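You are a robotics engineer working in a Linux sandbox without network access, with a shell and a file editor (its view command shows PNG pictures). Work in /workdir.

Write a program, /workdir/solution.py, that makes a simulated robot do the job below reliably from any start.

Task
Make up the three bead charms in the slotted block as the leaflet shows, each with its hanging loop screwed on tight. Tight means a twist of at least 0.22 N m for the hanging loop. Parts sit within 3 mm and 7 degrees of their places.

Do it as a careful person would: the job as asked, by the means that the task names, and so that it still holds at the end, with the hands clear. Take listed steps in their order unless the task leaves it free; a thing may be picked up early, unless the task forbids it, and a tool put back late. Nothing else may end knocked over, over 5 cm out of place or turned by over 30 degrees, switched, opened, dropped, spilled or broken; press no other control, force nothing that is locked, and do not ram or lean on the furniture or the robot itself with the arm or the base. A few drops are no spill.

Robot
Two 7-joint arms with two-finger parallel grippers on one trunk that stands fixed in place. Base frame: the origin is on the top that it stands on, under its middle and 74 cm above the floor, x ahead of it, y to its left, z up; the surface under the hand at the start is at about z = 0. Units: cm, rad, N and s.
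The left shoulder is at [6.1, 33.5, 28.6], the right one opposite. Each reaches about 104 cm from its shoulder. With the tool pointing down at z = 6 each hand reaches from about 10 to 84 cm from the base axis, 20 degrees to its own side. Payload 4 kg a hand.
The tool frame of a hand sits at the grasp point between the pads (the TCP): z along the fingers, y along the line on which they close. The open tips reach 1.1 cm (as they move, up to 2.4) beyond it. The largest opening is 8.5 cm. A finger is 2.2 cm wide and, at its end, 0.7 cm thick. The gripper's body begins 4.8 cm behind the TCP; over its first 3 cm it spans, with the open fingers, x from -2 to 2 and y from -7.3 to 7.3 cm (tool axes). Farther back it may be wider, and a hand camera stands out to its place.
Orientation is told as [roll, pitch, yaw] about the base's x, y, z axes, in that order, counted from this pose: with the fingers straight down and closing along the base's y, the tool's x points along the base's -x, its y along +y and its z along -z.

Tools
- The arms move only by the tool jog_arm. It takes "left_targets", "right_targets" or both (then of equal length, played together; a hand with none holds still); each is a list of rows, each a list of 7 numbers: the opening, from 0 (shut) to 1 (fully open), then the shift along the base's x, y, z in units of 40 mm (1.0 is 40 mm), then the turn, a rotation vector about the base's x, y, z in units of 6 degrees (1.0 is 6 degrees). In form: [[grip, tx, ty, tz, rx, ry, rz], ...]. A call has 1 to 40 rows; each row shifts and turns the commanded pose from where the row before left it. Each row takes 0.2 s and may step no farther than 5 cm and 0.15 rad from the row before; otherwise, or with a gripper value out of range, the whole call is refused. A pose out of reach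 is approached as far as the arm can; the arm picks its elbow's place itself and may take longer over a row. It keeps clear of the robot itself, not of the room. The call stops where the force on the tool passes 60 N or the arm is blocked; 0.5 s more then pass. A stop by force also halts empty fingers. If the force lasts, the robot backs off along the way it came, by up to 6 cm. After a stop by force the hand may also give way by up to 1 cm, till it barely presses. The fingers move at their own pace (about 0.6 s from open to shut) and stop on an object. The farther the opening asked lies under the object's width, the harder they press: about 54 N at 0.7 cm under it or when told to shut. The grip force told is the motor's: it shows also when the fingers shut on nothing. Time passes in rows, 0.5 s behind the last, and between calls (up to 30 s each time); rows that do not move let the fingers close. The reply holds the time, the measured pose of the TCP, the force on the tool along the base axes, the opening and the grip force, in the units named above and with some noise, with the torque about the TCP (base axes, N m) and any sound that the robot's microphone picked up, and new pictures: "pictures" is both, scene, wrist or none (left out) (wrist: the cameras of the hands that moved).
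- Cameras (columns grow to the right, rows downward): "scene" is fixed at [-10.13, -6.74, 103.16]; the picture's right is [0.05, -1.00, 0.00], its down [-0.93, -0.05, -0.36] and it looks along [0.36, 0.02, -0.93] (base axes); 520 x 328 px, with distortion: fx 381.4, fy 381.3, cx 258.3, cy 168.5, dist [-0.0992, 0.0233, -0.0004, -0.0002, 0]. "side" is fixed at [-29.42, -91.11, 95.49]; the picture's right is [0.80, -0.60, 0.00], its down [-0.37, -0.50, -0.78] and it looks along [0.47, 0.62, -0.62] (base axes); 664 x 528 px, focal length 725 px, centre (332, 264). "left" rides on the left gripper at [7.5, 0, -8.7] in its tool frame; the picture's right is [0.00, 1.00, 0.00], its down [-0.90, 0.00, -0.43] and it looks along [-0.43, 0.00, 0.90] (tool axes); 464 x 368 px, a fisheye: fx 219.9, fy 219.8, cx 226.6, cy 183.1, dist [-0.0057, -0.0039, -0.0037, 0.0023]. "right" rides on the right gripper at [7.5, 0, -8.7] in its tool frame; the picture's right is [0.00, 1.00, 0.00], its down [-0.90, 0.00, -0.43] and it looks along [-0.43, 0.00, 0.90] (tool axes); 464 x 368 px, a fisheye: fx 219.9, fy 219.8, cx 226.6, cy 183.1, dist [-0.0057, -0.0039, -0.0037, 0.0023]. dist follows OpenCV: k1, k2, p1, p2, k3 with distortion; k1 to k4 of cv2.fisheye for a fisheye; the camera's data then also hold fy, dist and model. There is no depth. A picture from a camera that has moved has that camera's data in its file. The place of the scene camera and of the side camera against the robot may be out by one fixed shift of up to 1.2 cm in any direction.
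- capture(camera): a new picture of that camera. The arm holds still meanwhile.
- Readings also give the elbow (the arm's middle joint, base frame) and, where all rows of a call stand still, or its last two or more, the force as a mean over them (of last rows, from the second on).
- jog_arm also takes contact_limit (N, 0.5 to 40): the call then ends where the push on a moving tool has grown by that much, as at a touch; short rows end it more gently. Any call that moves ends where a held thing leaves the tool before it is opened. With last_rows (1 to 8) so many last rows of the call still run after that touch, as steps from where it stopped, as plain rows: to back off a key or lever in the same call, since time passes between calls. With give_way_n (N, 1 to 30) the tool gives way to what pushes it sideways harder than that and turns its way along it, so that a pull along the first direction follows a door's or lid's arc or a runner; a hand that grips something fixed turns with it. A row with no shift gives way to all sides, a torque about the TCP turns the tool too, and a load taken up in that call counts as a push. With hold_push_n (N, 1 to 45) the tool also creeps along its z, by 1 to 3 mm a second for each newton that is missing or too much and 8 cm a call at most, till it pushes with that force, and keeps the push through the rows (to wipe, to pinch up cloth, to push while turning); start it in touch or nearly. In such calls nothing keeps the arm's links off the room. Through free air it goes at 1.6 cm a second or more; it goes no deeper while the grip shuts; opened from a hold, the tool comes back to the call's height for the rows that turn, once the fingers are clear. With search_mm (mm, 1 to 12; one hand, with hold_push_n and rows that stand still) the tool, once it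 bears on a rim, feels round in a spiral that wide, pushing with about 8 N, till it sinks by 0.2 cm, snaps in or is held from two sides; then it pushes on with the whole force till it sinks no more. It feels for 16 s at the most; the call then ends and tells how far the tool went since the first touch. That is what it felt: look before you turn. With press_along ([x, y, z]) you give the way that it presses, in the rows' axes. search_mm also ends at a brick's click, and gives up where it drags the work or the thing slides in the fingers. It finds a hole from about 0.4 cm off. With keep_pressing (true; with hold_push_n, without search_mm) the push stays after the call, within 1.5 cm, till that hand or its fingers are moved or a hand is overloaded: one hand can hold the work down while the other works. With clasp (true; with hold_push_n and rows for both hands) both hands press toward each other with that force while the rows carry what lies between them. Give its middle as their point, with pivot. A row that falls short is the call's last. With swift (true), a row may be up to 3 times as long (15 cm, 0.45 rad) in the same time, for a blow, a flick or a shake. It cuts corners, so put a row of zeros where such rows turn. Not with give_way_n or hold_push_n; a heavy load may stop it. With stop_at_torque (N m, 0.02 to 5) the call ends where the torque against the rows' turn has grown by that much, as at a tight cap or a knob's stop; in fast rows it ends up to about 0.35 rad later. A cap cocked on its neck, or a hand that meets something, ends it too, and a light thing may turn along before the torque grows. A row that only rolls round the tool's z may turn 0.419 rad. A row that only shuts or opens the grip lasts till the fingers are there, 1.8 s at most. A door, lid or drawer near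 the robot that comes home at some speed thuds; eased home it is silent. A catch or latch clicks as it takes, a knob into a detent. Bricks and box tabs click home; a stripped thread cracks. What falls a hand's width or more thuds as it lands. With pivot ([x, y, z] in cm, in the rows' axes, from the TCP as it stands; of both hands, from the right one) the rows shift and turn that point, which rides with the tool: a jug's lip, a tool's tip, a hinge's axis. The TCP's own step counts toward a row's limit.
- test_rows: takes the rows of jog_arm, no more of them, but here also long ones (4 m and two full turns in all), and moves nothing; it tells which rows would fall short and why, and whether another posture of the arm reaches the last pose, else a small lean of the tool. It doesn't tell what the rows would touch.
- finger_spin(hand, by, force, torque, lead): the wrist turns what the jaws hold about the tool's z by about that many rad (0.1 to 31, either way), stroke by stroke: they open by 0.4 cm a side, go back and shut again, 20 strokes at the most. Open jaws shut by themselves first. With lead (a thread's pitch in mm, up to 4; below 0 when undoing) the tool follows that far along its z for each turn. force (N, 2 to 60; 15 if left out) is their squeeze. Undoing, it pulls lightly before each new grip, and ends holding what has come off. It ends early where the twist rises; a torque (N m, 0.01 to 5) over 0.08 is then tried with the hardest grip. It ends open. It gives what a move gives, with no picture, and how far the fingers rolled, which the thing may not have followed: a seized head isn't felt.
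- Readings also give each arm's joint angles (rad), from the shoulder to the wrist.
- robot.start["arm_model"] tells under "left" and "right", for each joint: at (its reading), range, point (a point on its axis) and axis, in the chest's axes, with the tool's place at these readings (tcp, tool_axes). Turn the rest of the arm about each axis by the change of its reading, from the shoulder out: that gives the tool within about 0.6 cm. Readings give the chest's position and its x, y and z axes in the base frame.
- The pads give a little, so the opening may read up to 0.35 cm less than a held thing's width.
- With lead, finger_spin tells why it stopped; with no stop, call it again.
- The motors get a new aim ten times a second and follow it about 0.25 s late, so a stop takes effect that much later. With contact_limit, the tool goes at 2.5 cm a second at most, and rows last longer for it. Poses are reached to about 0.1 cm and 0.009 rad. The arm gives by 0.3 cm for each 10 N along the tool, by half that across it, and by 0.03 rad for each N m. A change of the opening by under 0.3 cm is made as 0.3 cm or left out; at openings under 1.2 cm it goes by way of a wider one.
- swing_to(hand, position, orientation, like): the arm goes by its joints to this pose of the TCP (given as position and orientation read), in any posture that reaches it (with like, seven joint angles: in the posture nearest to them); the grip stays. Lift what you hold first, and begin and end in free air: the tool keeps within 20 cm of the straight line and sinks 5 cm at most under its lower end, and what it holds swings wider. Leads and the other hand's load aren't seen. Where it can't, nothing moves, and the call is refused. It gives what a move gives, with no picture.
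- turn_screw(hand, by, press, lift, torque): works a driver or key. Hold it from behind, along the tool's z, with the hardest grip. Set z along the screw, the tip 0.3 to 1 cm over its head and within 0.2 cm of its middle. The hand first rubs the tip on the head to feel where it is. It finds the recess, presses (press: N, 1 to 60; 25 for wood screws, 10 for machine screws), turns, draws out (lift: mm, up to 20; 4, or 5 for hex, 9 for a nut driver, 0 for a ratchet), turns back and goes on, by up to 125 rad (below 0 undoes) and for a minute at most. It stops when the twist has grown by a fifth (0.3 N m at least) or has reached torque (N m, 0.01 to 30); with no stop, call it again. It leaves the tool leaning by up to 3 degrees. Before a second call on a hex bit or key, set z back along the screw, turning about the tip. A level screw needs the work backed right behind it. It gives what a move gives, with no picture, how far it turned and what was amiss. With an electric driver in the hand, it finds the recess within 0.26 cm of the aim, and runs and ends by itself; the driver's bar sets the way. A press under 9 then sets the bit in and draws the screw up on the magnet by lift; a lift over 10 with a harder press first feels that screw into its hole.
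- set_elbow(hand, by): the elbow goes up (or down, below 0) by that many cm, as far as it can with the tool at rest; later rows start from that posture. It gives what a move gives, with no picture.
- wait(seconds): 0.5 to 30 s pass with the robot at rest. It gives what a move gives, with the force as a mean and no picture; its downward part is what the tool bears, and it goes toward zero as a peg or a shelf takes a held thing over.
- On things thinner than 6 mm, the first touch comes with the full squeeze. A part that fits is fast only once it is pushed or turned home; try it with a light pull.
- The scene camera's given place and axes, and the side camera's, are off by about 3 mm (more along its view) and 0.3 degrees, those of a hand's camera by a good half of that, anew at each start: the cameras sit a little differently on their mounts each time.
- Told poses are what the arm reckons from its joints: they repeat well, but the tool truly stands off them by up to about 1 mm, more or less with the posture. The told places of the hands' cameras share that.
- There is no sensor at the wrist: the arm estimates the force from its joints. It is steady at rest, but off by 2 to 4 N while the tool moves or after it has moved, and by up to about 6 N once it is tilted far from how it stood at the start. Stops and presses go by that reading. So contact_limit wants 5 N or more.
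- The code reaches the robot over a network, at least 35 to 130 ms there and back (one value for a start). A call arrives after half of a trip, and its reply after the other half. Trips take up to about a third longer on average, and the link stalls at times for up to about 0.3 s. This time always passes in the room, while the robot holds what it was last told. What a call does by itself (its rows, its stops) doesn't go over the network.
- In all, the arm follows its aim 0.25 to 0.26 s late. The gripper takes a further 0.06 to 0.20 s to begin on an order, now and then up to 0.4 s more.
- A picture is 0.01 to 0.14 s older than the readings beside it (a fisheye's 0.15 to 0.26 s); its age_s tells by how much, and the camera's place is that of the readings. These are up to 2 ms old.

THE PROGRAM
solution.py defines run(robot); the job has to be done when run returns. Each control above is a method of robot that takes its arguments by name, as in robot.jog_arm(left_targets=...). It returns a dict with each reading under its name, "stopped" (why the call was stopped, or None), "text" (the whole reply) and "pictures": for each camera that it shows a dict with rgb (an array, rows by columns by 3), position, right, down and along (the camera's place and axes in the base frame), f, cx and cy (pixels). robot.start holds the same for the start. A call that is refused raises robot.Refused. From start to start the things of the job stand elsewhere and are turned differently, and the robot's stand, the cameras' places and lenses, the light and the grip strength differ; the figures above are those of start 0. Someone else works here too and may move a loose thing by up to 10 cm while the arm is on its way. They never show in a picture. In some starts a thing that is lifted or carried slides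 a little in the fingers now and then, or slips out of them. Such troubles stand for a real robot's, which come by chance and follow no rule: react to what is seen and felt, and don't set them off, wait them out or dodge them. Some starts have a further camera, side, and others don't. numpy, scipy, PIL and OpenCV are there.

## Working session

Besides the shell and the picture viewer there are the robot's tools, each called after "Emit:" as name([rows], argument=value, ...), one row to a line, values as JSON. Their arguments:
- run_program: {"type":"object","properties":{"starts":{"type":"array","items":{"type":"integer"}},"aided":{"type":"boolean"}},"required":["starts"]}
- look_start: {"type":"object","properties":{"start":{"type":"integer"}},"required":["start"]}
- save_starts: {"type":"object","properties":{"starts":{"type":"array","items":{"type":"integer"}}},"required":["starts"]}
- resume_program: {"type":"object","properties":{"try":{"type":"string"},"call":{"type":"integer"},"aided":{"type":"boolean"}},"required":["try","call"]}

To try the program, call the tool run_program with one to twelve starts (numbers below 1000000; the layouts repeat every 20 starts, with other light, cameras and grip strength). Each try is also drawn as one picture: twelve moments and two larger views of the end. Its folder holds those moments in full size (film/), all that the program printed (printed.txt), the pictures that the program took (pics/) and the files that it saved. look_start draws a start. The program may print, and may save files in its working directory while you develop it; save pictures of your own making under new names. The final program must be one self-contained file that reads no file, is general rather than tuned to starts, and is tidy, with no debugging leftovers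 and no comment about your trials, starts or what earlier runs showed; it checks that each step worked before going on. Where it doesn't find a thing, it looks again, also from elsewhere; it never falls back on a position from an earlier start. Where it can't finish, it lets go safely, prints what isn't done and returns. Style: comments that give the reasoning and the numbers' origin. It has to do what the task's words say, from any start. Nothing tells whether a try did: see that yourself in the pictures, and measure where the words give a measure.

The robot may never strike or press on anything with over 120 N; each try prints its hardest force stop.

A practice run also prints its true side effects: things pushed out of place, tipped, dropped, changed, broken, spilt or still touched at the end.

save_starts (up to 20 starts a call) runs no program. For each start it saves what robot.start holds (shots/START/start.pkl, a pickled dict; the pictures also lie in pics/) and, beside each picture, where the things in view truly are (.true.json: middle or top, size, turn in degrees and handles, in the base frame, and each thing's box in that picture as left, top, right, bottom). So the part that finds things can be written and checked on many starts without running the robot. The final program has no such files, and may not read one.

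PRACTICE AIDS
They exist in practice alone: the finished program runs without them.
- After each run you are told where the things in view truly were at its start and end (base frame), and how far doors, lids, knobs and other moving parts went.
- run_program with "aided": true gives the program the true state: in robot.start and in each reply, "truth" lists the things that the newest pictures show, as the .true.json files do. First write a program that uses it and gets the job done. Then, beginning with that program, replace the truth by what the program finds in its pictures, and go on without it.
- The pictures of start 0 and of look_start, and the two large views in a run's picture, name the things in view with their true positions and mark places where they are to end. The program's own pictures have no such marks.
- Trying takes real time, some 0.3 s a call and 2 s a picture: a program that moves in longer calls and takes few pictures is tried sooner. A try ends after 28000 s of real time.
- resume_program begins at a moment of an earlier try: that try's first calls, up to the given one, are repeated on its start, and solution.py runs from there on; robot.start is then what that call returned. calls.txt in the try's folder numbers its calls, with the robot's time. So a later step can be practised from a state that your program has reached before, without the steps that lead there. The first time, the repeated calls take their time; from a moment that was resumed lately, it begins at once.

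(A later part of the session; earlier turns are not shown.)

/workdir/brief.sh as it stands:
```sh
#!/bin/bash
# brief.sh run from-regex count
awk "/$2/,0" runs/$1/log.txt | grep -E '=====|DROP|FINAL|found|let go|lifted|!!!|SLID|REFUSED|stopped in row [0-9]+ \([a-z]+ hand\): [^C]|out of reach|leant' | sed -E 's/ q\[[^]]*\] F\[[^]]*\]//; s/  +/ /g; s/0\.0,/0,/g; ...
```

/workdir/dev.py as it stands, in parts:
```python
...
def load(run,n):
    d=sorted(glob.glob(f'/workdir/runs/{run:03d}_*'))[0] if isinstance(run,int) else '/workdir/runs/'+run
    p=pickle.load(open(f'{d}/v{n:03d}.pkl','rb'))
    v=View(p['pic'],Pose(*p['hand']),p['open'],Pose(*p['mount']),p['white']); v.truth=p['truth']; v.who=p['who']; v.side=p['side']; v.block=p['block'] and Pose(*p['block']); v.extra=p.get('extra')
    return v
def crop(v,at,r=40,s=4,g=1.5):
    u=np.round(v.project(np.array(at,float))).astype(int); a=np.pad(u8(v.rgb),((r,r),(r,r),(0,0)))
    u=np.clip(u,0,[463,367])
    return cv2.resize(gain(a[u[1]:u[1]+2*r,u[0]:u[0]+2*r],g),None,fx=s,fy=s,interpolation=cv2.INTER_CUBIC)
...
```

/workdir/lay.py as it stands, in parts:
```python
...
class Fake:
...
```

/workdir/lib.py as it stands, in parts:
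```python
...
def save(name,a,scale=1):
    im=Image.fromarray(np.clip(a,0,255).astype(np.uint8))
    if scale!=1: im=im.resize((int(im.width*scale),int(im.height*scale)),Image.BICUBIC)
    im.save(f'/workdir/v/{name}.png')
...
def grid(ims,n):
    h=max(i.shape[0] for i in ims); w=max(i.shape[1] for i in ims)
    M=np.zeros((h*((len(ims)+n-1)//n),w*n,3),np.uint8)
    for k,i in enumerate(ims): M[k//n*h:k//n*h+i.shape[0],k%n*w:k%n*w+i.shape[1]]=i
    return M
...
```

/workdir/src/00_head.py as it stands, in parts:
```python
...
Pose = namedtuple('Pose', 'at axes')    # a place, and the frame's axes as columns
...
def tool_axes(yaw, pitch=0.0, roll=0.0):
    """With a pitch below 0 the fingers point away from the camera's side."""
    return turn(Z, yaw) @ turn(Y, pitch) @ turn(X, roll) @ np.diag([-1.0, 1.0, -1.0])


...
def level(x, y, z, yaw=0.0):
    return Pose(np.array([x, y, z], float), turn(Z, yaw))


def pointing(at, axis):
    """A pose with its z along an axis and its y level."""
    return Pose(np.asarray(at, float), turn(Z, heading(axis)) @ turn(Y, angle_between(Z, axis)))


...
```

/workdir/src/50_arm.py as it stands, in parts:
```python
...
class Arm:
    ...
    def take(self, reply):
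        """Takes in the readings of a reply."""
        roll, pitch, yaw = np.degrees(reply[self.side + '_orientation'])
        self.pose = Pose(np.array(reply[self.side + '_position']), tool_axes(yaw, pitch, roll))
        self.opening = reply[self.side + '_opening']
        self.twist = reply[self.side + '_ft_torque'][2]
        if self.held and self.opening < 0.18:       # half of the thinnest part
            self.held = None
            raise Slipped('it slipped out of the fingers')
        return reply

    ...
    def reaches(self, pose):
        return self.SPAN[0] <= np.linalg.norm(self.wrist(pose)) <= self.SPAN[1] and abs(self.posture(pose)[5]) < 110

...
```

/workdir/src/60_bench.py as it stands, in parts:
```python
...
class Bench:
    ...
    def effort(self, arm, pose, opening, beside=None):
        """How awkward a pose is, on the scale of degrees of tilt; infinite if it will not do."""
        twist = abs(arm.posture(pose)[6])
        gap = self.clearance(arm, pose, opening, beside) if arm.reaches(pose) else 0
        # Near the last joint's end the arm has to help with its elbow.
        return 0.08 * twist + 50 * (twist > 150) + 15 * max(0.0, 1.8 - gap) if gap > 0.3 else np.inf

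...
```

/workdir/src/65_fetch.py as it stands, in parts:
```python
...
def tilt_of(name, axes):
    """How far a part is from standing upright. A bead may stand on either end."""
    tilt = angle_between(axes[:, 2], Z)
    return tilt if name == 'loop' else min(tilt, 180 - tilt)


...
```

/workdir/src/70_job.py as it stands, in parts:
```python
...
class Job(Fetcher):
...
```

```bash
cd /workdir && cat dev.py lib.py lay.py ed.py; ls; ls runs | tail -30
```

```text
# offline access to the program's parts
import glob, pickle, sys, types, numpy as np, cv2
import lib
from lib import save, grid, gain, pk
S=types.ModuleType('S'); exec(compile(''.join(open(f).read() for f in sorted(glob.glob('/workdir/src/[0-8]*.py'))),'sol','exec'),S.__dict__)
globals().update({k:v for k,v in S.__dict__.items() if not k.startswith('__')})
NOM=Pose(np.array([7.5,0,-8.73]),np.array([[0,1,0],[-.9026,0,-.4305],[-.4305,0,.9026]]).T)
def old(p,mount=NOM,white=(1,1,1)):
    v=View(p,Pose(p['tcp'],p['R']),p.get('open',8.5),mount,white); v.truth=p.get('truth'); return v
def u8(a): return np.clip(a,0,255).astype(np.uint8)
def g3(a): return np.repeat(u8(a)[...,None],3,2)
def things(t,name): return [x for x in t or [] if name in x['name']]
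def load(run,n):
    d=sorted(glob.glob(f'/workdir/runs/{run:03d}_*'))[0] if isinstance(run,int) else '/workdir/runs/'+run
    p=pickle.load(open(f'{d}/v{n:03d}.pkl','rb'))
    v=View(p['pic'],Pose(*p['hand']),p['open'],Pose(*p['mount']),p['white']); v.truth=p['truth']; v.who=p['who']; v.side=p['side']; v.block=p['block'] and Pose(*p['block']); v.extra=p.get('extra')
    return v
def crop(v,at,r=40,s=4,g=1.5):
    u=np.round(v.project(np.array(at,float))).astype(int); a=np.pad(u8(v.rgb),((r,r),(r,r),(0,0)))
    u=np.clip(u,0,[463,367])
    return cv2.resize(gain(a[u[1]:u[1]+2*r,u[0]:u[0]+2*r],g),None,fx=s,fy=s,interpolation=cv2.INTER_CUBIC)
np.set_printoptions(suppress=True,precision=2,linewidth=200)
def views(run): return [load(run,int(f[-7:-4])) for f in sorted(glob.glob(f'/workdir/runs/{run}/v*.pkl'))]
def overlay(v,shape,pose,c=None,col=(0,255,0),r=40,s=4,mask=True,im=None):
    c=pose.at if c is None else c; u0=np.clip(np.round(v.project(c)).astype(int),0,[463,367])
    if im is None:
        im=crop(v,c,r,s)
        if mask:
            m=np.pad(v.clear,r)[u0[1]:u0[1]+2*r,u0[0]:u0[0]+2*r]; m=cv2.resize(m,None,fx=s,fy=s,interpolation=cv2.INTER_NEAREST)
            im[m<.5,2]=np.minimum(255,im[m<.5,2].astype(int)+50)
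    for piece in shape:
        u=v.project(points_of(pose,piece))-(u0-r)
        cv2.polylines(im,[np.round((cv2.convexHull(u.astype(np.float32))+.5)*s-.5).astype(np.int32)],True,col,1)
    return im
def held(v): return chain(v.hand,Pose(*v.extra['held']))
import numpy as np, cv2, pickle, json
from PIL import Image
def axes(p):
    R=np.array([p['right'],p['down'],p['along']],float)
    u,_,vt=np.linalg.svd(R); return u@vt
def project(p,X):
    X=np.asarray(X,float); c=(X-np.asarray(p['position']))@axes(p).T
    f=p['f']; fy=p.get('fy',f); m=p.get('model'); d=p.get('dist')
    if m=='fisheye':
        r=np.hypot(c[...,0],c[...,1]); th=np.arctan2(r,c[...,2]); t2=th*th
        td=th*(1+t2*(d[0]+t2*(d[1]+t2*(d[2]+t2*d[3])))); s=td/np.maximum(r,1e-9)
        x,y=c[...,0]*s,c[...,1]*s
    else:
        x,y=c[...,0]/c[...,2],c[...,1]/c[...,2]
        if d is not None:
            r2=x*x+y*y; k=1+r2*(d[0]+r2*(d[1]+r2*d[4]))
            x,y=x*k+2*d[2]*x*y+d[3]*(r2+2*x*x), y*k+d[2]*(r2+2*y*y)+2*d[3]*x*y
    return np.stack([x*f+p['cx'],y*fy+p['cy']],-1)
def ray(p,uv):
    uv=np.asarray(uv,float); f=p['f']; fy=p.get('fy',f); m=p.get('model'); d=p.get('dist')
    x=(uv[...,0]-p['cx'])/f; y=(uv[...,1]-p['cy'])/fy
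    if m=='fisheye':
        td=np.hypot(x,y); th=td.copy()
        for _ in range(8):
            t2=th*th; th=td/(1+t2*(d[0]+t2*(d[1]+t2*(d[2]+t2*d[3]))))
        s=np.sin(th)/np.maximum(td,1e-9); v=np.stack([x*s,y*s,np.cos(th)],-1)
    else:
        x0,y0=x.copy(),y.copy()
        if d is not None:
            for _ in range(10):
                r2=x*x+y*y; k=1+r2*(d[0]+r2*(d[1]+r2*d[4]))
                x,y=(x0-2*d[2]*x*y-d[3]*(r2+2*x*x))/k,(y0-d[2]*(r2+2*y*y)-2*d[3]*x*y)/k
        v=np.stack([x,y,np.ones_like(x)],-1); v/=np.linalg.norm(v,axis=-1,keepdims=True)
    return v@axes(p)
def on_plane(p,uv,z):
    v=ray(p,uv); o=np.asarray(p['position']); return o+v*((z-o[2])/v[...,2])[...,None]
def tri(obs):
    A=np.zeros((3,3)); b=np.zeros(3)
    for p,uv in obs:
        v=ray(p,uv); M=np.eye(3)-np.outer(v,v); A+=M; b+=M@np.asarray(p['position'])
    return np.linalg.solve(A,b)
def ortho(p,x0,x1,y0,y1,z,ppc=20):
    xs=np.arange(x1,x0,-1/ppc); ys=np.arange(y1,y0,-1/ppc)
    X=np.stack([*np.meshgrid(xs,ys,indexing='ij'),np.full((len(xs),len(ys)),z)],-1)
    uv=project(p,X).astype(np.float32)
    return cv2.remap(p['rgb'],uv[...,0],uv[...,1],cv2.INTER_CUBIC)
def start(s): return pickle.load(open(f'/workdir/shots/{s}/start.pkl','rb'))
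def save(name,a,scale=1):
    im=Image.fromarray(np.clip(a,0,255).astype(np.uint8))
    if scale!=1: im=im.resize((int(im.width*scale),int(im.height*scale)),Image.BICUBIC)
    im.save(f'/workdir/v/{name}.png')
def loadpic(path):
    p=json.load(open(path.replace('.png','.json'))); p['rgb']=np.array(Image.open(path).convert('RGB')); return p
def gain(a,g=1.6): return np.clip(255*(a/255.)**(1/g),0,255).astype(np.uint8)
def pk(run,name):
    import glob
    d=sorted(glob.glob(f'/workdir/runs/{run:03d}_*'))[0] if isinstance(run,int) else run
    return pickle.load(open(f'{d}/{name}.pkl','rb'))
def plane_view(p,o,u,v,w,h,ppc):
    o,u,v=map(np.array,(o,u,v))
    a=(np.arange(int(w*ppc))+.5)/ppc-w/2; b=(np.arange(int(h*ppc))+.5)/ppc-h/2
    X=o+a[None,:,None]*u+b[:,None,None]*v
    uv=project(p,X).astype(np.float32)
    return cv2.remap(p['rgb'],uv[...,0],uv[...,1],cv2.INTER_CUBIC)
def grid(ims,n):
    h=max(i.shape[0] for i in ims); w=max(i.shape[1] for i in ims)
    M=np.zeros((h*((len(ims)+n-1)//n),w*n,3),np.uint8)
    for k,i in enumerate(ims): M[k//n*h:k//n*h+i.shape[0],k%n*w:k%n*w+i.shape[1]]=i
    return M
def ticks(a,x1,y1,ppc):
    a=a.copy()
    for k in range(int(np.ceil(x1-a.shape[0]/ppc)),int(x1)+1):
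        r=int(round((x1-k)*ppc)); cv2.line(a,(0,r),(8,r),(255,255,0),1); cv2.putText(a,str(k),(10,r+4),0,.35,(255,255,0),1)
    for k in range(int(np.ceil(y1-a.shape[1]/ppc)),int(y1)+1):
        c=int(round((y1-k)*ppc)); cv2.line(a,(c,0),(c,8),(255,255,0),1); cv2.putText(a,str(k),(c-6,20),0,.35,(255,255,0),1)
    return a
from dev import *
import json
def layout(s):
    T={}
    for f in sorted(glob.glob(f'/workdir/shots/{s}/pics/*.true.json')):
        for t in json.load(open(f))['things']: T[(t['name'],*t['centre'])]=t
    return list(T.values())
class Fake:
    def __init__(self,s): self.start=lib.start(s)
    class Refused(Exception): pass
if __name__=='__main__':
    for s in range(20):
        T=layout(s); st=lib.start(s)
        B=[t for t in T if 'bar' in t['name']]
        print(s,np.round(st['chest position'],1),[(*t['centre'][:2],t['yaw']) for t in B],[tuple(t['centre'][:2]) for t in T if 'loop' in t['name']],{t['name'] for t in T}-{'charm bar','dark wooden bead','confetti bead','spacer disc','hanging loop'})
def sub(f,a,b,n=1):
    p='/workdir/src/'+f; s=open(p).read()
    assert s.count(a)>=1,('missing',f,a[:60]); assert n==0 or s.count(a)==n,('count',s.count(a),a[:60])
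    open(p,'w').write(s.replace(a,b))
def between(f,a,b,new):
    p='/workdir/src/'+f; s=open(p).read(); i=s.index(a); j=s.index(b,i) if b else len(s)
    open(p,'w').write(s[:i]+new+s[j:])
__pycache__
base.py
brief.sh
c1.py
cal013.pkl
dev.py
e1.py
e2.py
e3.py
e4.py
e5.py
e6.py
e7.py
e8.py
ed.py
ex
kin.py
lay.py
lib.py
mk.sh
mkres.py
pics
rolls.py
runs
shots
solution.py
src
src_old
start0
t1.py
t10.py
t11.py
t12.py
t13.py
t14.py
t15.py
t16.py
t17.py
t18.py
t19.py
t2.py
t20.py
t21.py
t22.py
t23.py
t24.py
t25.py
t26.py
t27.py
t28.py
t29.py
t3.py
t30.py
t31.py
t32.py
t33.py
t34.py
t35.py
t36.py
t37.py
t38.py
t39.py
t4.py
t40.py
t41.py
t42.py
t43.py
t44.py
t45.py
t46.py
t47.py
t5.py
t6.py
t7.py
t8.py
t9.py
v
x1.py
x2.py
x3.py
x4.py
024_start0
024_start1
024_start2
024_start3
024_start5
024_start6
025_start0
025_start1
025_start3
025_start6
026_start0
026_start1
026_start10
026_start3
026_start6
026_start8
027_start1
027_start11
027_start12
027_start13
027_start2
027_start4
027_start5
027_start7
027_start8
027_start9
028_start14
028_start3
028_start4
028_start5
```

```bash
cd /workdir && ./brief.sh 028_start5 'DROP' 70 170
```

```text
[152s v12] DROP loop [23.53 28.17 20. ]
[156s v12] !!! Slipped _drop_run/step on purpose
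[180s v15] found loop <[24.38 34.28 1.38] z[0, 0, 1.0] h82> true-est [ 0.02 -0.08 -0.18] tilt 0 yaw -74.0
[200s v15] lifted l [24.45 34.78 9.26] [-98. -27. -0.] o0.4 held <[1.1 0. 3.23] z[-0.45, -0, -0.89] h-0> true-est [ 0.02 0.1 -0.68] tilt 1 yaw -98.0
[201s v15] FINAL true-est [-0.01 0.06 -0.69] tilt 1 yaw -98.0
[226s v17] let go l [44.17 22.77 8.82] [ 15. -27. -0.] o1.4
[226s v17] ===== purple1 205r
[251s v19] found purple <[ 27.5 -31.37 2.17] z[0, 0, 1.0] h0> true-est [ 0.1 0.07 -0.37] tilt 0 yaw -87.0
[277s v19] lifted r [ 27.5 -31.45 7.41] [-110. -15. -0.] o2.68 held <[0.45 0. 1.55] z[-0.26, -0.01, -0.97] h-111> true-est [-0.01 0.01 -0.1 ] tilt 0 yaw -87.0
[283s v20] DROP purple [ 27.51 -21.7 20. ]
[286s v20] !!! Slipped _drop_run/step on purpose
[313s v24] found purple <[ 23.99 -16.44 1.55] z[0.67, -0.33, 0.66] h-26> true-est [0.01 0.04 0.35] tilt 64 yaw -108.0
[325s v24] !!! Setback step/fetch/lift the jaws did not get it
[350s v28] found purple <[ 24.09 -16.17 1.55] z[0.91, 0.05, -0.42] h3> true-est [ 0.01 -0.03 0.35] tilt 64 yaw -109.0
[375s v28] lifted r [ 24.11 -16.18 8.29] [-0. 3. 0.] o2.68 held <[-0.08 0. 1.48] z[-0.93, 0.05, 0.36] h-3> true-est [ 0. -0.02 -0.91] tilt 64 yaw -109.0
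[375s v28] !!! Setback _drop_run/step/fetch it has to be put down upright and within reach
[405s v29] let go r [ 40.62 -62.71 7.01] [165. 51. -0.] o3.72
[424s v32] found purple <[ 41.97 -63.36 1.55] z[0.92, 0.1, 0.38] h6> true-est [-0.07 0.06 -0.15] tilt 116 yaw 54.0
[439s v32] lifted r [ 42.39 -63.43 6.79] [170. -21. -0.] o2.68 held <[0.05 0. 1.47] z[0.69, -0.25, -0.67] h-195> true-est [-0.01 0.04 -0. ] tilt 115 yaw 54.0
[439s v32] !!! Setback _drop_run/step/fetch it has to be put down upright and within reach
[447s v33] SWING REFUSED [ 41. -62.3 20. ] [ 0. 39. 135.] it found no way there; nothing moved
[449s v33] SWING REFUSED [ 41. -62.3 20. ] [ 0. 39. 135.] it found no way there; nothing moved
[460s v33] let go r [ 40.98 -62.33 6.55] [135. 39. -0.] o3.72
[496s v40] found purple <[ 41.42 -63.16 1.55] z[-0.52, -0.5, 0.69] h-136> true-est [ 0.08 0.06 -0.25] tilt 138 yaw 56.0
[510s v40] lifted r [ 41.13 -63.53 6.84] [ 40. -21. 0.] o2.64 held <[-0.01 0. 1.5 ] z[0.43, -0.05, -0.9] h-184> true-est [ 0.05 0.08 -0.04] tilt 137 yaw 55.0
[510s v40] !!! Setback _drop_run/step/fetch it has to be put down upright and within reach
[516s v40] SLID confetti bead [ 0.12 -0.06 -0.33] tilt 161 yaw 164.00 at [35.5, -55.1, 18.8] r [ 35.45 -55.11 20.04] [150. 0. -0.] o2.64
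[532s v41] let go r [ 41.29 -62.52 6.61] [135. 27. 0.] o3.6
[538s v43] found purple <[ 41.84 -63.07 2.17] z[0, 0, 1.0] h0> true-est [ 0.06 -0.03 -0.87] tilt 180 yaw 148.0
[553s v43] lifted r [ 41.85 -63.11 6.89] [140. 0. -0.] o2.64 held <[-0.02 0. 1.57] z[0, -0, -1.0] h-220> true-est [ 0.07 -0.01 -0.02] tilt 180 yaw 148.0
[556s v44] FINAL true-est [ 0.06 -0.02 -0.06] tilt 180 yaw 148.0
[575s v46] let go r [ 41.72 -62.95 6.9 ] [135. 0. 0.] o3.64
[575s v46] ===== dark1 561r
[597s v48] found dark <[ 27.13 -21.87 1.35] z[0, 0, 1.0] h0> true-est [ 0.07 0.07 -0.15] tilt 0 yaw 163.0
[618s v48] lifted r [ 26.87 -22.02 7.22] [-150. -6. 0.] o1.6 held <[0.55 0. 1.84] z[-0.11, 0, -0.99] h-150> true-est [ 0.02 -0.05 -0.13] tilt 0 yaw 162.0
[624s v49] DROP dark [ 26.8 -22.06 20. ]
[628s v49] !!! Slipped _drop_run/step on purpose
[647s v52] found dark <[ 23.9 -22.27 1. ] z[0.89, 0.05, 0.45] h3> true-est [-0. 0.07 0.3 ] tilt 90 yaw 100.0
[662s v52] lifted r [ 24.71 -22.19 7.36] [-180. -21. -0.] o1.6 held <[-0. 0. 2.16] z[0.68, -0.05, -0.73] h-183> true-est [-0.04 -0.02 -0.04] tilt 90 yaw 93.0
[662s v52] !!! Setback _drop_run/step/fetch it has to be put down upright and within reach
[688s v53] let go r [ 41.04 -56.05 6.63] [-120. 36. -0.] o2.56
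[702s v55] found dark <[ 41.48 -55.42 1.35] z[0, 0, 1.0] h0> 
[716s v55] lifted r [ 41.33 -55.39 6.52] [150. 0. -0.] o1.56 held <[0.07 0. 1.84] z[0, -0.01, -1.0] h-210> true-est [-0.01 0.02 0.02] tilt 180 yaw 162.0
[719s v56] FINAL true-est [-0.03 0.05 0. ] tilt 180 yaw 162.0
[737s v58] let go r [ 41.59 -54.98 6.54] [150. 0. 0.] o2.56
[737s v58] ===== loop1 744r
[777s v61] found loop <[22.46 22.71 1.24] z[0, 0, 1.0] h-25> true-est [22.14 0.19 -0.54] tilt 0 yaw 15.0
[792s v61] lifted l [22.4 22.72 8.5 ] [155. -12. -0.] o0.4 held <[0.66 0. 3.26] z[-0.2, -0, -0.98] h0> true-est [22.21 0.17 -4.47] tilt 0 yaw 15.0
[795s v61] DROP loop [22.4 22.72 20. ]
[799s v61] !!! Slipped _drop_run/step on purpose
[838s v64] found loop <[19.42 19.67 1.5 ] z[0.96, -0.21, -0.17] h-17> true-est [24.5 3.38 0.02] tilt 0 yaw 15.0
[858s v64] !!! Setback step/fetch/lift the jaws did not get it
[898s v67] found loop <[19.43 19.94 1.5 ] z[0.96, -0.13, -0.25] h-25> true-est [24.5 3.05 0.08] tilt 0 yaw 15.0
[917s v67] !!! Setback step/fetch/lift the jaws did not get it
[948s v70] found loop <[19.12 20.12 1.36] z[0.97, -0.12, -0.19] h-25> true-est [24.8 2.86 0.18] tilt 0 yaw 15.0
[964s v70] !!! Setback step/fetch/lift the jaws did not get it
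[989s v73] found loop <[27.31 32.73 1.33] z[0.57, -0.8, -0.16] h-73> true-est [16.89 -9.26 0.18] tilt 0 yaw 15.0
[1004s v73] lifted l [27.81 32.1 7.36] [130. -21. 0.] o1.4 held <[0.02 0. 2.22] z[0.98, 0.07, -0.2] h-200> true-est [16.89 -9.24 -3.77] tilt 0 yaw 15.0
[1004s v73] !!! Setback _drop_run/step/fetch it has to be put down upright and within reach
[1030s v74] let go l [43.81 19.94 6.75] [135. 33. 0.] o2.41
[1040s v77] found loop <[44.83 17.87 0.97] z[0.76, -0.59, -0.27] h-183> true-est [-0.77 5.44 0.62] tilt 0 yaw 15.0
[1053s v77] lifted l [45.6 17.43 6.88] [150. -21. -0.] o1.48 held <[0.01 0. 2.21] z[0.99, 0.13, -0.09] h19> true-est [-0.86 5.48 -3.22] tilt 0 yaw 15.0
[1053s v77] !!! Setback _drop_run/step/fetch it has to be put down upright and within reach
[1077s v78] let go l [43.86 19.9 6.85] [135. 33. 0.] o2.52
[1088s v81] found loop <[45.63 18.6 0.81] z[0.43, -0.89, -0.13] h-150> true-est [-1.34 4.93 0.68] tilt 0 yaw 15.0
[1104s v81] lifted l [45.89 18.34 6.74] [130. -9. 0.] o1.4 held <[-0.02 0. 1.97] z[0.97, 0.24, -0.02] h46> true-est [-1.37 4.94 -3.31] tilt 0 yaw 15.0
[1104s v81] !!! Setback _drop_run/step/fetch it has to be put down upright and within reach
[1129s v82] let go l [43.97 19.87 6.62] [135. 33. 0.] o2.41
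[1139s v85] found loop <[44.91 18.29 0.89] z[0.65, -0.74, -0.18] h-125> true-est [-0.77 5.12 0.64] tilt 0 yaw 15.0
[1155s v85] lifted l [45.61 17.93 6.84] [150. -21. -0.] o1.56 held <[0. 0. 2.27] z[0.94, 0.31, -0.16] h86> true-est [-0.77 5.08 -3.19] tilt 0 yaw 15.0
```

```bash
cd /workdir && cat > t48.py <<'E'
from lay import *
J=Job(Fake(5)); J.block=J.left.block=J.right.block=level(27.7,1,0)
arm=J.left
held=Pose(np.array([0,0,2.2]),pointing([0,0,0],np.array([0.98,0.07,-0.2])).axes)
for spot in ([44.7,21,0],[44.7,9,0],[50,21,0],[52,15,0],[52,25,0],[55,30,0],[50,40,0]):
  spot=np.array(spot,float); print(spot)
  for pitch in (33,39,45,51,57):
    row=[]
    for yaw in range(0,360,15):
        hand=Pose(spot+0.7*Z-tool_axes(yaw,pitch)@held.at,tool_axes(yaw,pitch))
        e=J.effort(arm,hand,2.4)
        row.append('  r' if not arm.reaches(hand) else '  c' if e==np.inf else f'{e:3.0f}')
    print(pitch,f'{tilt_of("loop",tool_axes(0,pitch)@held.axes):3.0f}',' '.join(row))
E
python3 t48.py; grep -n -E '^\[(8[3-9][0-9]|9[0-9][0-9])s' runs/028_start5/log.txt | cut -c1-230 | head -70
```

```text
[44.7 21.   0. ]
33  46   c   c   c   c  12  12  62  63  64   0   r   r   r  64  64  63  63  32  71   c   c   c   c   c
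39  40   c   c   c   c  68  62  63  64  64   r   r   r   r   r  64  63  67   c   c   c   c   c   c   c
45  34   c   c   c   c   c  65  66  67  66   r   r   r   r   r  67  66  72   c   c   c   c   c   c   c
51  28   c   c   c   c   c  75  76  77  76   r   r   r   r   r  76  76  79   c   c   c   c   c   c   c
57  22   r   c   c   c   c  85  86  87  85   r   r   r   r   r  86  87   c   c   c   c   c   c   r   r
[44.7  9.   0. ]
33  46   c   c   c   c   c   c   c   c   c   c   c   c   c   c   c   c   c   c   c   c   c   c   c   c
39  40   c   c   c   c   c   c   c  85   c   c   r   c   c   c   c   c   c   c   c   c   c   c   c   c
45  34   c   c   c   c   c  83  73  84   c   r   r   r   c   c   c   c   c   c   c   c   c   r   r   r
51  28   r   c   c   c   c  82  76  83   c   r   r   r   c   c   c   c   c   c   c   c   r   r   r   r
57  22   r   r   c   c   c  85  86  86   c   r   r   r   c   c   c   c   c   c   c   r   r   r   r   r
[50. 21.  0.]
33  46   c   c   c   c   c  11  11  12  63  64   0   0   0  64  63  14  29  32   c   c   c   c   c   c
39  40   c   c   c   c   c  12  12  63  64  64   0   r   0  64  64  76   c   c   c   c   c   c   c   c
45  34   r   c   c   c   c  17  65  66  67  66   r   r   r  67  67   c   c   c   c   c   c   c   r   r
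51  28   r   r   c   c   c  76  75  76  77  76   r   r   r  76  77   c   c   c   c   c   c   r   r   r
57  22   r   r   r   c   c  85  85  86  86  85   r   r   r  85  86   c   c   c   c   c   r   r   r   r
[52. 15.  0.]
33  46   c   c   c   c   c  24  11  11  62  63   0   6  17   c   c   c   c   c   c   c   c   c   c   c
39  40   r   c   c   c   c   c  12  62  63   0   0   3  17   c   c   c   c   c   c   c   c   r   r   r
45  34   r   r   c   c   c   c  65  66  67   3   3   3  17   c   c   c   c   c   c   c   r   r   r   r
51  28   r   r   r   c   c   c  75  76  77  13   r   r  17   c   c   c   c   c   c   r   r   r   r   r
57  22   r   r   r   c   c   c  85  86  86  24   r   r  24   c   c   c   c   c   c   r   r   r   r   r
[52. 25.  0.]
33  46   c   c   c   c   c  25  11  11  62  63   0   0   0   1  63  12  11  11   c   c   c   c   c   c
39  40   c   c   c   c   c   c  12  62  63  64   0   0   0   0  64  63  12  12   c   c   c   c   c   c
45  34   r   r   c   c   c   c  65  65  66  67   4   r   r   4  67  66  65  15   c   c   c   c   r   r
51  28   r   r   r   c   c   c  75  75  76  76   r   r   r  14  76  76  75  75   c   c   c   r   r   r
57  22   r   r   r   c   c   c  85  86  87  86   r   r   r  24  86  86  85   c   c   c   r   r   r   r
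[55. 30.  0.]
33  46   c   c   c   c   c   c  17  11  11  62  63   0   0   1  63  12  11  23   c   c   c   c   c   c
39  40   r   r   c   c   c   c  17  12  62  63  64   0   0   0  64  63  12  34   c   c   c   c   r   r
45  34   r   r   r   c   c   c  18  15  66  67   3   3   3   3  67  66  65   c   c   c   c   r   r   r
51  28   r   r   r   r   c   c  24  75  76  77  13   r   r  13  76  76  75   c   c   c   c   r   r   r
57  22   r   r   r   r   c   c  84  85  86  86  86   r   r  24  86  87  85   c   c   c   r   r   r   r
[50. 40.  0.]
33  46   c   c   c   c   c  12  12  11  12  62  63   0   0   0   0  64  62  12  11  12   c   c   c   c
39  40   c   c   c   c   c  62  12  12  62  63  64   1   r   r   1  64  63  62  12  12   c   c   c   c
45  34   c   r   c   c   c  67  65  65  66  66  67   r   r   r   r  67  67  66  65  67   c   c   c   c
51  28   r   r   r   c   c  76  75  75  75  76  76   r   r   r   r  76  77  76  75  76   c   c   c   r
57  22   r   r   r   r   c  85  85  85  86  87  85   r   r   r   r  85  87  86   c   c   c   c   r   r
259:[838s v64] look find/examine_loop/view_aslant/view_from l [19.21 20.36  8.13] [135. -10.  -0.] q[ 39  19  -6 142   5  29  -4] F[ 0.7  1.4 -0.1] o2.0
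260:[838s v64]    fit_loop <[19.42 19.67  1.5 ] z[0.96, -0.21, -0.17] h-17> 0.89 279.92
261:[838s v64] found loop <[19.42 19.67  1.5 ] z[0.96, -0.21, -0.17] h-17> true-est [24.5   3.38  0.02] tilt 0 yaw 15.0
262:[848s v64]    ! fetch/feel/send l [20.11 19.5   3.19] [170. -22.   0.] q[ 29  35  -3 135 -12  31 -10] F[ 2.3  1.5 -0.3] o3.2 stopped in row 13 (left hand): CONTACT
263:[849s v64]    ! fetch/feel/send l [20.15 19.49  3.18] [170. -22.   0.] q[ 29  35  -3 135 -12  31 -10] F[ 2.6  1.9 -0.7] o3.2 stopped in row 2 (left hand): CONTACT
264:[857s v64]    shut fetch/lift 1.89
265:[858s v64] !!! Setback step/fetch/lift the jaws did not get it
266:[870s v65] look fetch/find/view_down/view_from l [24.9  29.04 15.25] [60.  0. -0.] q[ 13  -1   2 142   0  39 109] F[-0.3  0.1 -0.9] o3.16
267:[870s v65]    brass [[27.1, 28.9], [26.2, 22.8]] [[29.7, 34.3], [23.0, 33.7], [19.5, 20.2], [34.4, 21.2]]
268:[884s v65]    swung l [19.41 12.64 20.01] [-90.   0.   0.] q[  38    1  -18  128    0   51 -147] F[ 2.5  3.  -0.4] o3.16
269:[887s v66] look find/examine_loop/view_down/view_from l [19.5  12.7   6.26] [-90.  -0.  -0.] q[  50   23   -7  142   10   16 -156] F[ 1.6  1.  -0.2] o3.16
270:[898s v67] look find/examine_loop/view_aslant/view_from l [17.95 18.99  8.15] [150. -10.  -0.] q[ 39  19  -8 142   0  28 -16] F[1.6 0.4 0.1] o3.16
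271:[898s v67]    fit_loop <[19.43 19.94  1.5 ] z[0.96, -0.13, -0.25] h-25> 0.84 245.72
272:[898s v67] found loop <[19.43 19.94  1.5 ] z[0.96, -0.13, -0.25] h-25> true-est [24.5   3.05  0.08] tilt 0 yaw 15.0
273:[911s v67]    ! fetch/feel/send l [20.09 20.3   3.96] [-160.  -21.    0.] q[ 15  33  -6 141 -26  25 -15] F[0.4 1.2 0.2] o3.2 stopped in row 11 (left hand): CONTACT
274:[912s v67]    ! fetch/feel/send l [20.12 20.3   3.96] [-160.  -21.    0.] q[ 15  33  -6 141 -26  25 -15] F[2.4 1.1 0.4] o3.2 stopped in row 2 (left hand): CONTACT
275:[916s v67]    shut fetch/lift 0.00
276:[917s v67] !!! Setback step/fetch/lift the jaws did not get it
277:[929s v68] look fetch/find/view_down/view_from l [24.96 29.04 15.25] [60.  0.  0.] q[ 13   0   1 142   0  39 109] F[2.  1.7 1.4] o3.2
278:[929s v68]    brass [[27.2, 28.7], [26.1, 22.8]] [[29.7, 34.8], [23.2, 33.7], [19.3, 20.4], [34.5, 21.3]]
279:[936s v69] look find/examine_loop/view_down/view_from l [26.76 20.37  6.19] [-0. -0. -0.] q[ 27  23  -5 142   7  15 142] F[ 0.7 -0.2  0.2] o3.2
280:[948s v70] look find/examine_loop/view_aslant/view_from l [18.31 21.82  9.85] [135. -20.  -0.] q[ 42  21  -1 136   2  43   0] F[2.3 2.2 1.4] o3.2
281:[948s v70]    fit_loop <[19.12 20.12  1.36] z[0.97, -0.12, -0.19] h-25> 0.80 208.84
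282:[948s v70] found loop <[19.12 20.12  1.36] z[0.97, -0.12, -0.19] h-25> true-est [24.8   2.86  0.18] tilt 0 yaw 15.0
283:[957s v70]    ! fetch/feel/send l [19.72 19.54  3.04] [140. -21.  -0.] q[ 42  36  -1 134  -1  32  -2] F[ 0.9 -0.3  1.4] o3.2 stopped in row 13 (left hand): CONTACT
284:[958s v70]    ! fetch/feel/send l [19.72 19.55  3.04] [140. -21.  -0.] q[ 42  36  -1 134  -1  32  -2] F[1.1 0.5 1.3] o3.2 stopped in row 2 (left hand): CONTACT
285:[962s v70]    shut fetch/lift 0.00
286:[964s v70] !!! Setback step/fetch/lift the jaws did not get it
287:[975s v71] look fetch/find/view_down/view_from l [24.95 29.06 15.26] [60.  0. -0.] q[ 16  -1   5 142   0  39 110] F[ 1.2  1.  -0.2] o3.2
288:[975s v71]    brass [[28.9, 26.8], [26.5, 21.3], [32.3, 32.2]] [[27.3, 32.5], [18.9, 20.3], [33.9, 18.0]]
289:[978s v72] look find/examine_loop/view_down/view_from l [29.31 39.75  6.14] [75. -0.  0.] q[-10  22   8 143 -11  15 133] F[0.4 0.4 0.5] o3.2
290:[989s v73] look find/examine_loop/view_aslant/view_from l [26.73 32.44  8.14] [-180.  -10.    0.] q[  1  21   0 138   0  31  -1] F[2.5 0.8 0.2] o3.2
291:[989s v73]    fit_loop <[27.31 32.73  1.33] z[0.57, -0.8, -0.16] h-73> 0.94 433.33
292:[989s v73] found loop <[27.31 32.73  1.33] z[0.57, -0.8, -0.16] h-73> true-est [16.89 -9.26  0.18] tilt 0 yaw 15.0
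293:[999s v73]    ! fetch/feel/send l [27.89 32.09  3.05] [130. -21.   0.] q[ 16  36  -3 133  25  31   9] F[1.4 0.6 1.2] o3.2 stopped in row 13 (left hand): CONTACT
```

```bash
cd /workdir && cat > t49.py <<'E'
from dev import *
ims=[]
for n in (63,64,66,67,69,70):
    v=load('028_start5',n); ims.append(crop(v,(19.4,19.9,1.0),60,3))
save('a',grid(ims,3))
E
python3 t49.py
```

```text
(no output)
```

View /workdir/v/a.png

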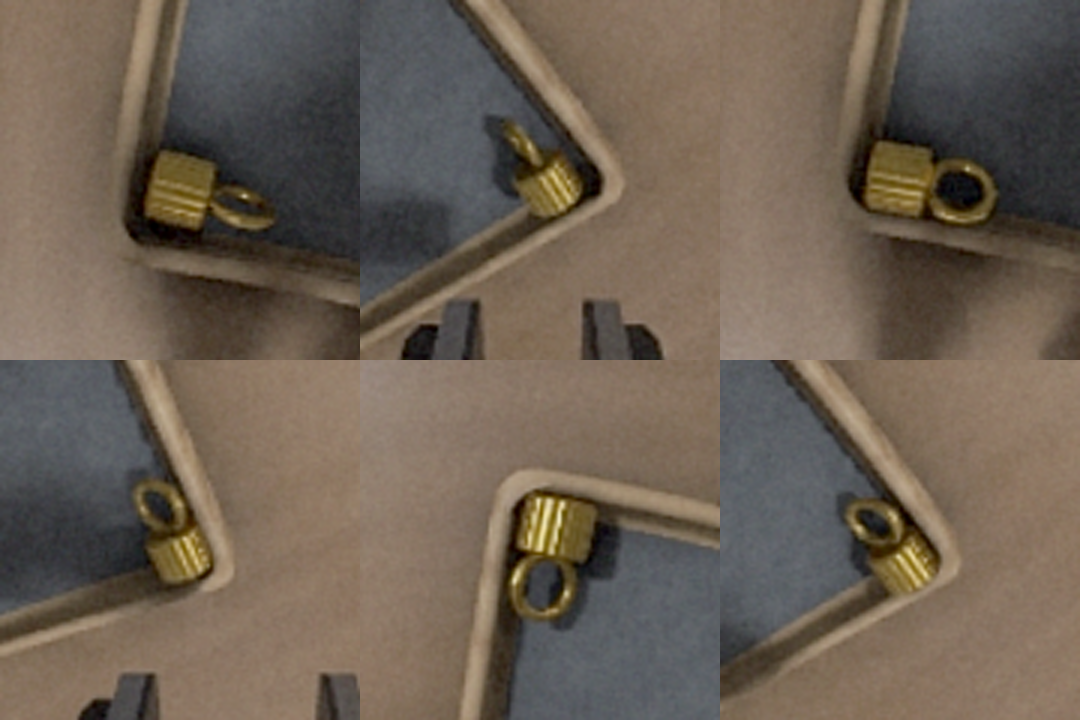

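```bash
cd /workdir && for d in runs/0{19,20,21,22,23,24,25,26,27}_*; do [ -f $d/log.txt ] || continue; echo "$d steps=$(grep -c ===== $d/log.txt) $(grep -E 'Slipped|slid in' $d/log.txt | grep -v purpose | sed -E 's/ v[0-9]+\] !!! (Slipped|Setback)//; s/it slipped out of the fingers//' | tr '\n' ' ' | cut -c1-200) SLID=$(grep -c SLID $d/log.txt)"; done; grep -h SLID runs/02[4-7]_*/log.txt | cut -c1-130 | head -40
```

```text
runs/019_start4 steps=0  SLID=0
runs/020_start4 steps=0  SLID=2
runs/021_start0 steps=0  SLID=0
runs/022_start4 steps=0  SLID=0
runs/023_start4 steps=0  SLID=0
runs/024_start0 steps=0  SLID=0
runs/024_start1 steps=0  SLID=0
runs/024_start2 steps=0  SLID=0
runs/024_start3 steps=0  SLID=1
runs/024_start5 steps=0  SLID=0
runs/024_start6 steps=0  SLID=0
runs/025_start0 steps=12 [2895s add_part/add_loop/check_hold it has slid in the fingers [2960s add_part/add_loop/check_hold it has slid in the fingers [3027s add_part/add_loop/check_hold it has slid in the fingers [3093s add_ SLID=0
runs/025_start1 steps=11 [1023s add_part/thread_bead/check_hold it has slid in the fingers [2472s add_part/add_loop/check_hold it has slid in the fingers  SLID=1
runs/025_start3 steps=14 [3259s travel/cross/swing  [5924s cross/go/send   SLID=2
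runs/025_start6 steps=7 [3249s lift/rise/send   SLID=0
runs/026_start0 steps=18  SLID=0
runs/026_start1 steps=18  SLID=0
runs/026_start10 steps=18  SLID=0
runs/026_start3 steps=18  SLID=2
runs/026_start6 steps=18  SLID=0
runs/026_start8 steps=5 [798s thread_bead/check_hold it has slid in the fingers  SLID=1
runs/027_start1 steps=18  SLID=1
runs/027_start11 steps=18 [1214s lift/rise/send   SLID=0
runs/027_start12 steps=13  SLID=1
runs/027_start13 steps=13  SLID=0
runs/027_start2 steps=18  SLID=0
runs/027_start4 steps=3  SLID=5
runs/027_start5 steps=13 [1733s lift/rise/send   SLID=0
runs/027_start7 steps=18  SLID=0
runs/027_start8 steps=18 [950s thread_bead/check_hold it has slid in the fingers  SLID=3
runs/027_start9 steps=13  SLID=2
[448s v43]    SLID spacer disc [ 0.03 -0.08 -0.8 ] tilt 0 yaw -117.00 at [37.7, -5.4, 16.2] open 2.16 tcp [37.7  -5.5  17.43] [-13
[1021s v82]    SLID spacer disc [-0.07 -0.01 -0.79] tilt 0 yaw -58.00 at [32.7, -2.5, 18.7] r [32.76 -2.39 20.  ] [-130.   -0.    
[4526s v517]    SLID confetti bead [-0.1  -0.01 -0.33] tilt 0 yaw 122.00 at [37.7, 1.2, 13.0] r [37.79  1.27 14.33] [-130.    0.  
[4897s v532]    SLID confetti bead [-0.    0.01 -0.32] tilt 1 yaw 127.00 at [37.5, 7.2, 12.9] r [37.53  7.17 14.25] [-130.    0.  
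[592s v49]    SLID spacer disc [ 0.04 -0.01 -0.36] tilt 0 yaw -27.00 at [36.1, 5.7, 18.3] r [36.08  5.66 20.  ] [-131.   -0.    0.
[769s v65]    SLID confetti bead [ 0.02 -0.03 -0.25] tilt 0 yaw 127.00 at [37.8, 7.6, 14.2] r [37.79  7.51 15.48] [-130.    0.    
[793s v84]    SLID dark wooden bead [-0.04  0.03 -0.58] tilt 0 yaw 148.00 at [27.6, -12.5, 18.7] r [ 27.55 -12.53  20.01] [-140.  
[931s v66]    SLID confetti bead [ 0.01 -0.07 -0.3 ] tilt 1 yaw 9.00 at [30.7, -10.6, 18.7] r [ 30.83 -10.48  20.  ] [-140.   -0. 
[1030s v53]    SLID charm bar [-0.2   0.12  0.09] tilt 1 yaw -90.00 at [27.8, -5.5, 10.0] l [26.52 -5.59 10.69] [ -0. -45.  -1.] q
[206s v18]    SLID charm bar [-0.31 -0.12 -0.45] tilt 20 yaw -78.00 at [28.0, 17.8, 12.8] l [26.52 17.14 13.35] [ 26. -48.   1.] q
[208s v18]    SLID charm bar [-0.33  0.09  0.38] tilt 7 yaw -79.00 at [27.7, 17.5, 8.6] l [25.87 16.58  9.39] [ 26. -42.   0.] q[ 
[398s v29]    SLID charm bar [-0.25  0.03 -0.58] tilt 20 yaw -82.00 at [28.0, 17.7, 12.9] l [26.71 17.1  13.46] [ 26. -49.  -0.] q
[791s v54]    SLID charm bar [-0.05  0.07 -1.59] tilt 35 yaw -93.00 at [25.9, 10.5, 15.9] l [25.69 10.42 15.59] [ 10. -47.  -1.] q
[863s v58]    SLID charm bar [-0.8   0.05 -0.66] tilt 1 yaw -95.00 at [27.7, 11.1, 9.3] l [26.27 10.81  9.16] [ 10. -45.   0.] q[ 
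[947s v74]    SLID confetti bead [-0.01 -0.03 -0.42] tilt 1 yaw -53.00 at [33.9, -9.0, 18.8] r [33.88 -9.08 19.97] [-130.   -0.   
[953s v75]    SLID confetti bead [-0.03  0.06 -0.35] tilt 1 yaw -13.00 at [14.9, -4.5, 19.2] r [14.88 -4.55 20.02] [-90.  -0.   0.
[1286s v88]    SLID hanging loop [ 0.25  0.03 -0.1 ] tilt 0 yaw 90.00 at [27.7, 10.9, 17.3] l [27.76 10.37 20.  ] [ 90. -30.  -0.]
[148s v13]    SLID charm bar [-0.05  0.27 -0.05] tilt 0 yaw -90.00 at [27.7, 12.6, 22.5] l [26.42 12.11 23.46] [ 13. -45.   0.] q[
[843s v50]    SLID charm bar [0.1  0.24 0.09] tilt 0 yaw -90.00 at [27.6, -0.3, 22.8] l [26.55 -0.47 23.5 ] [ -0. -45.   0.] q[ 90
```

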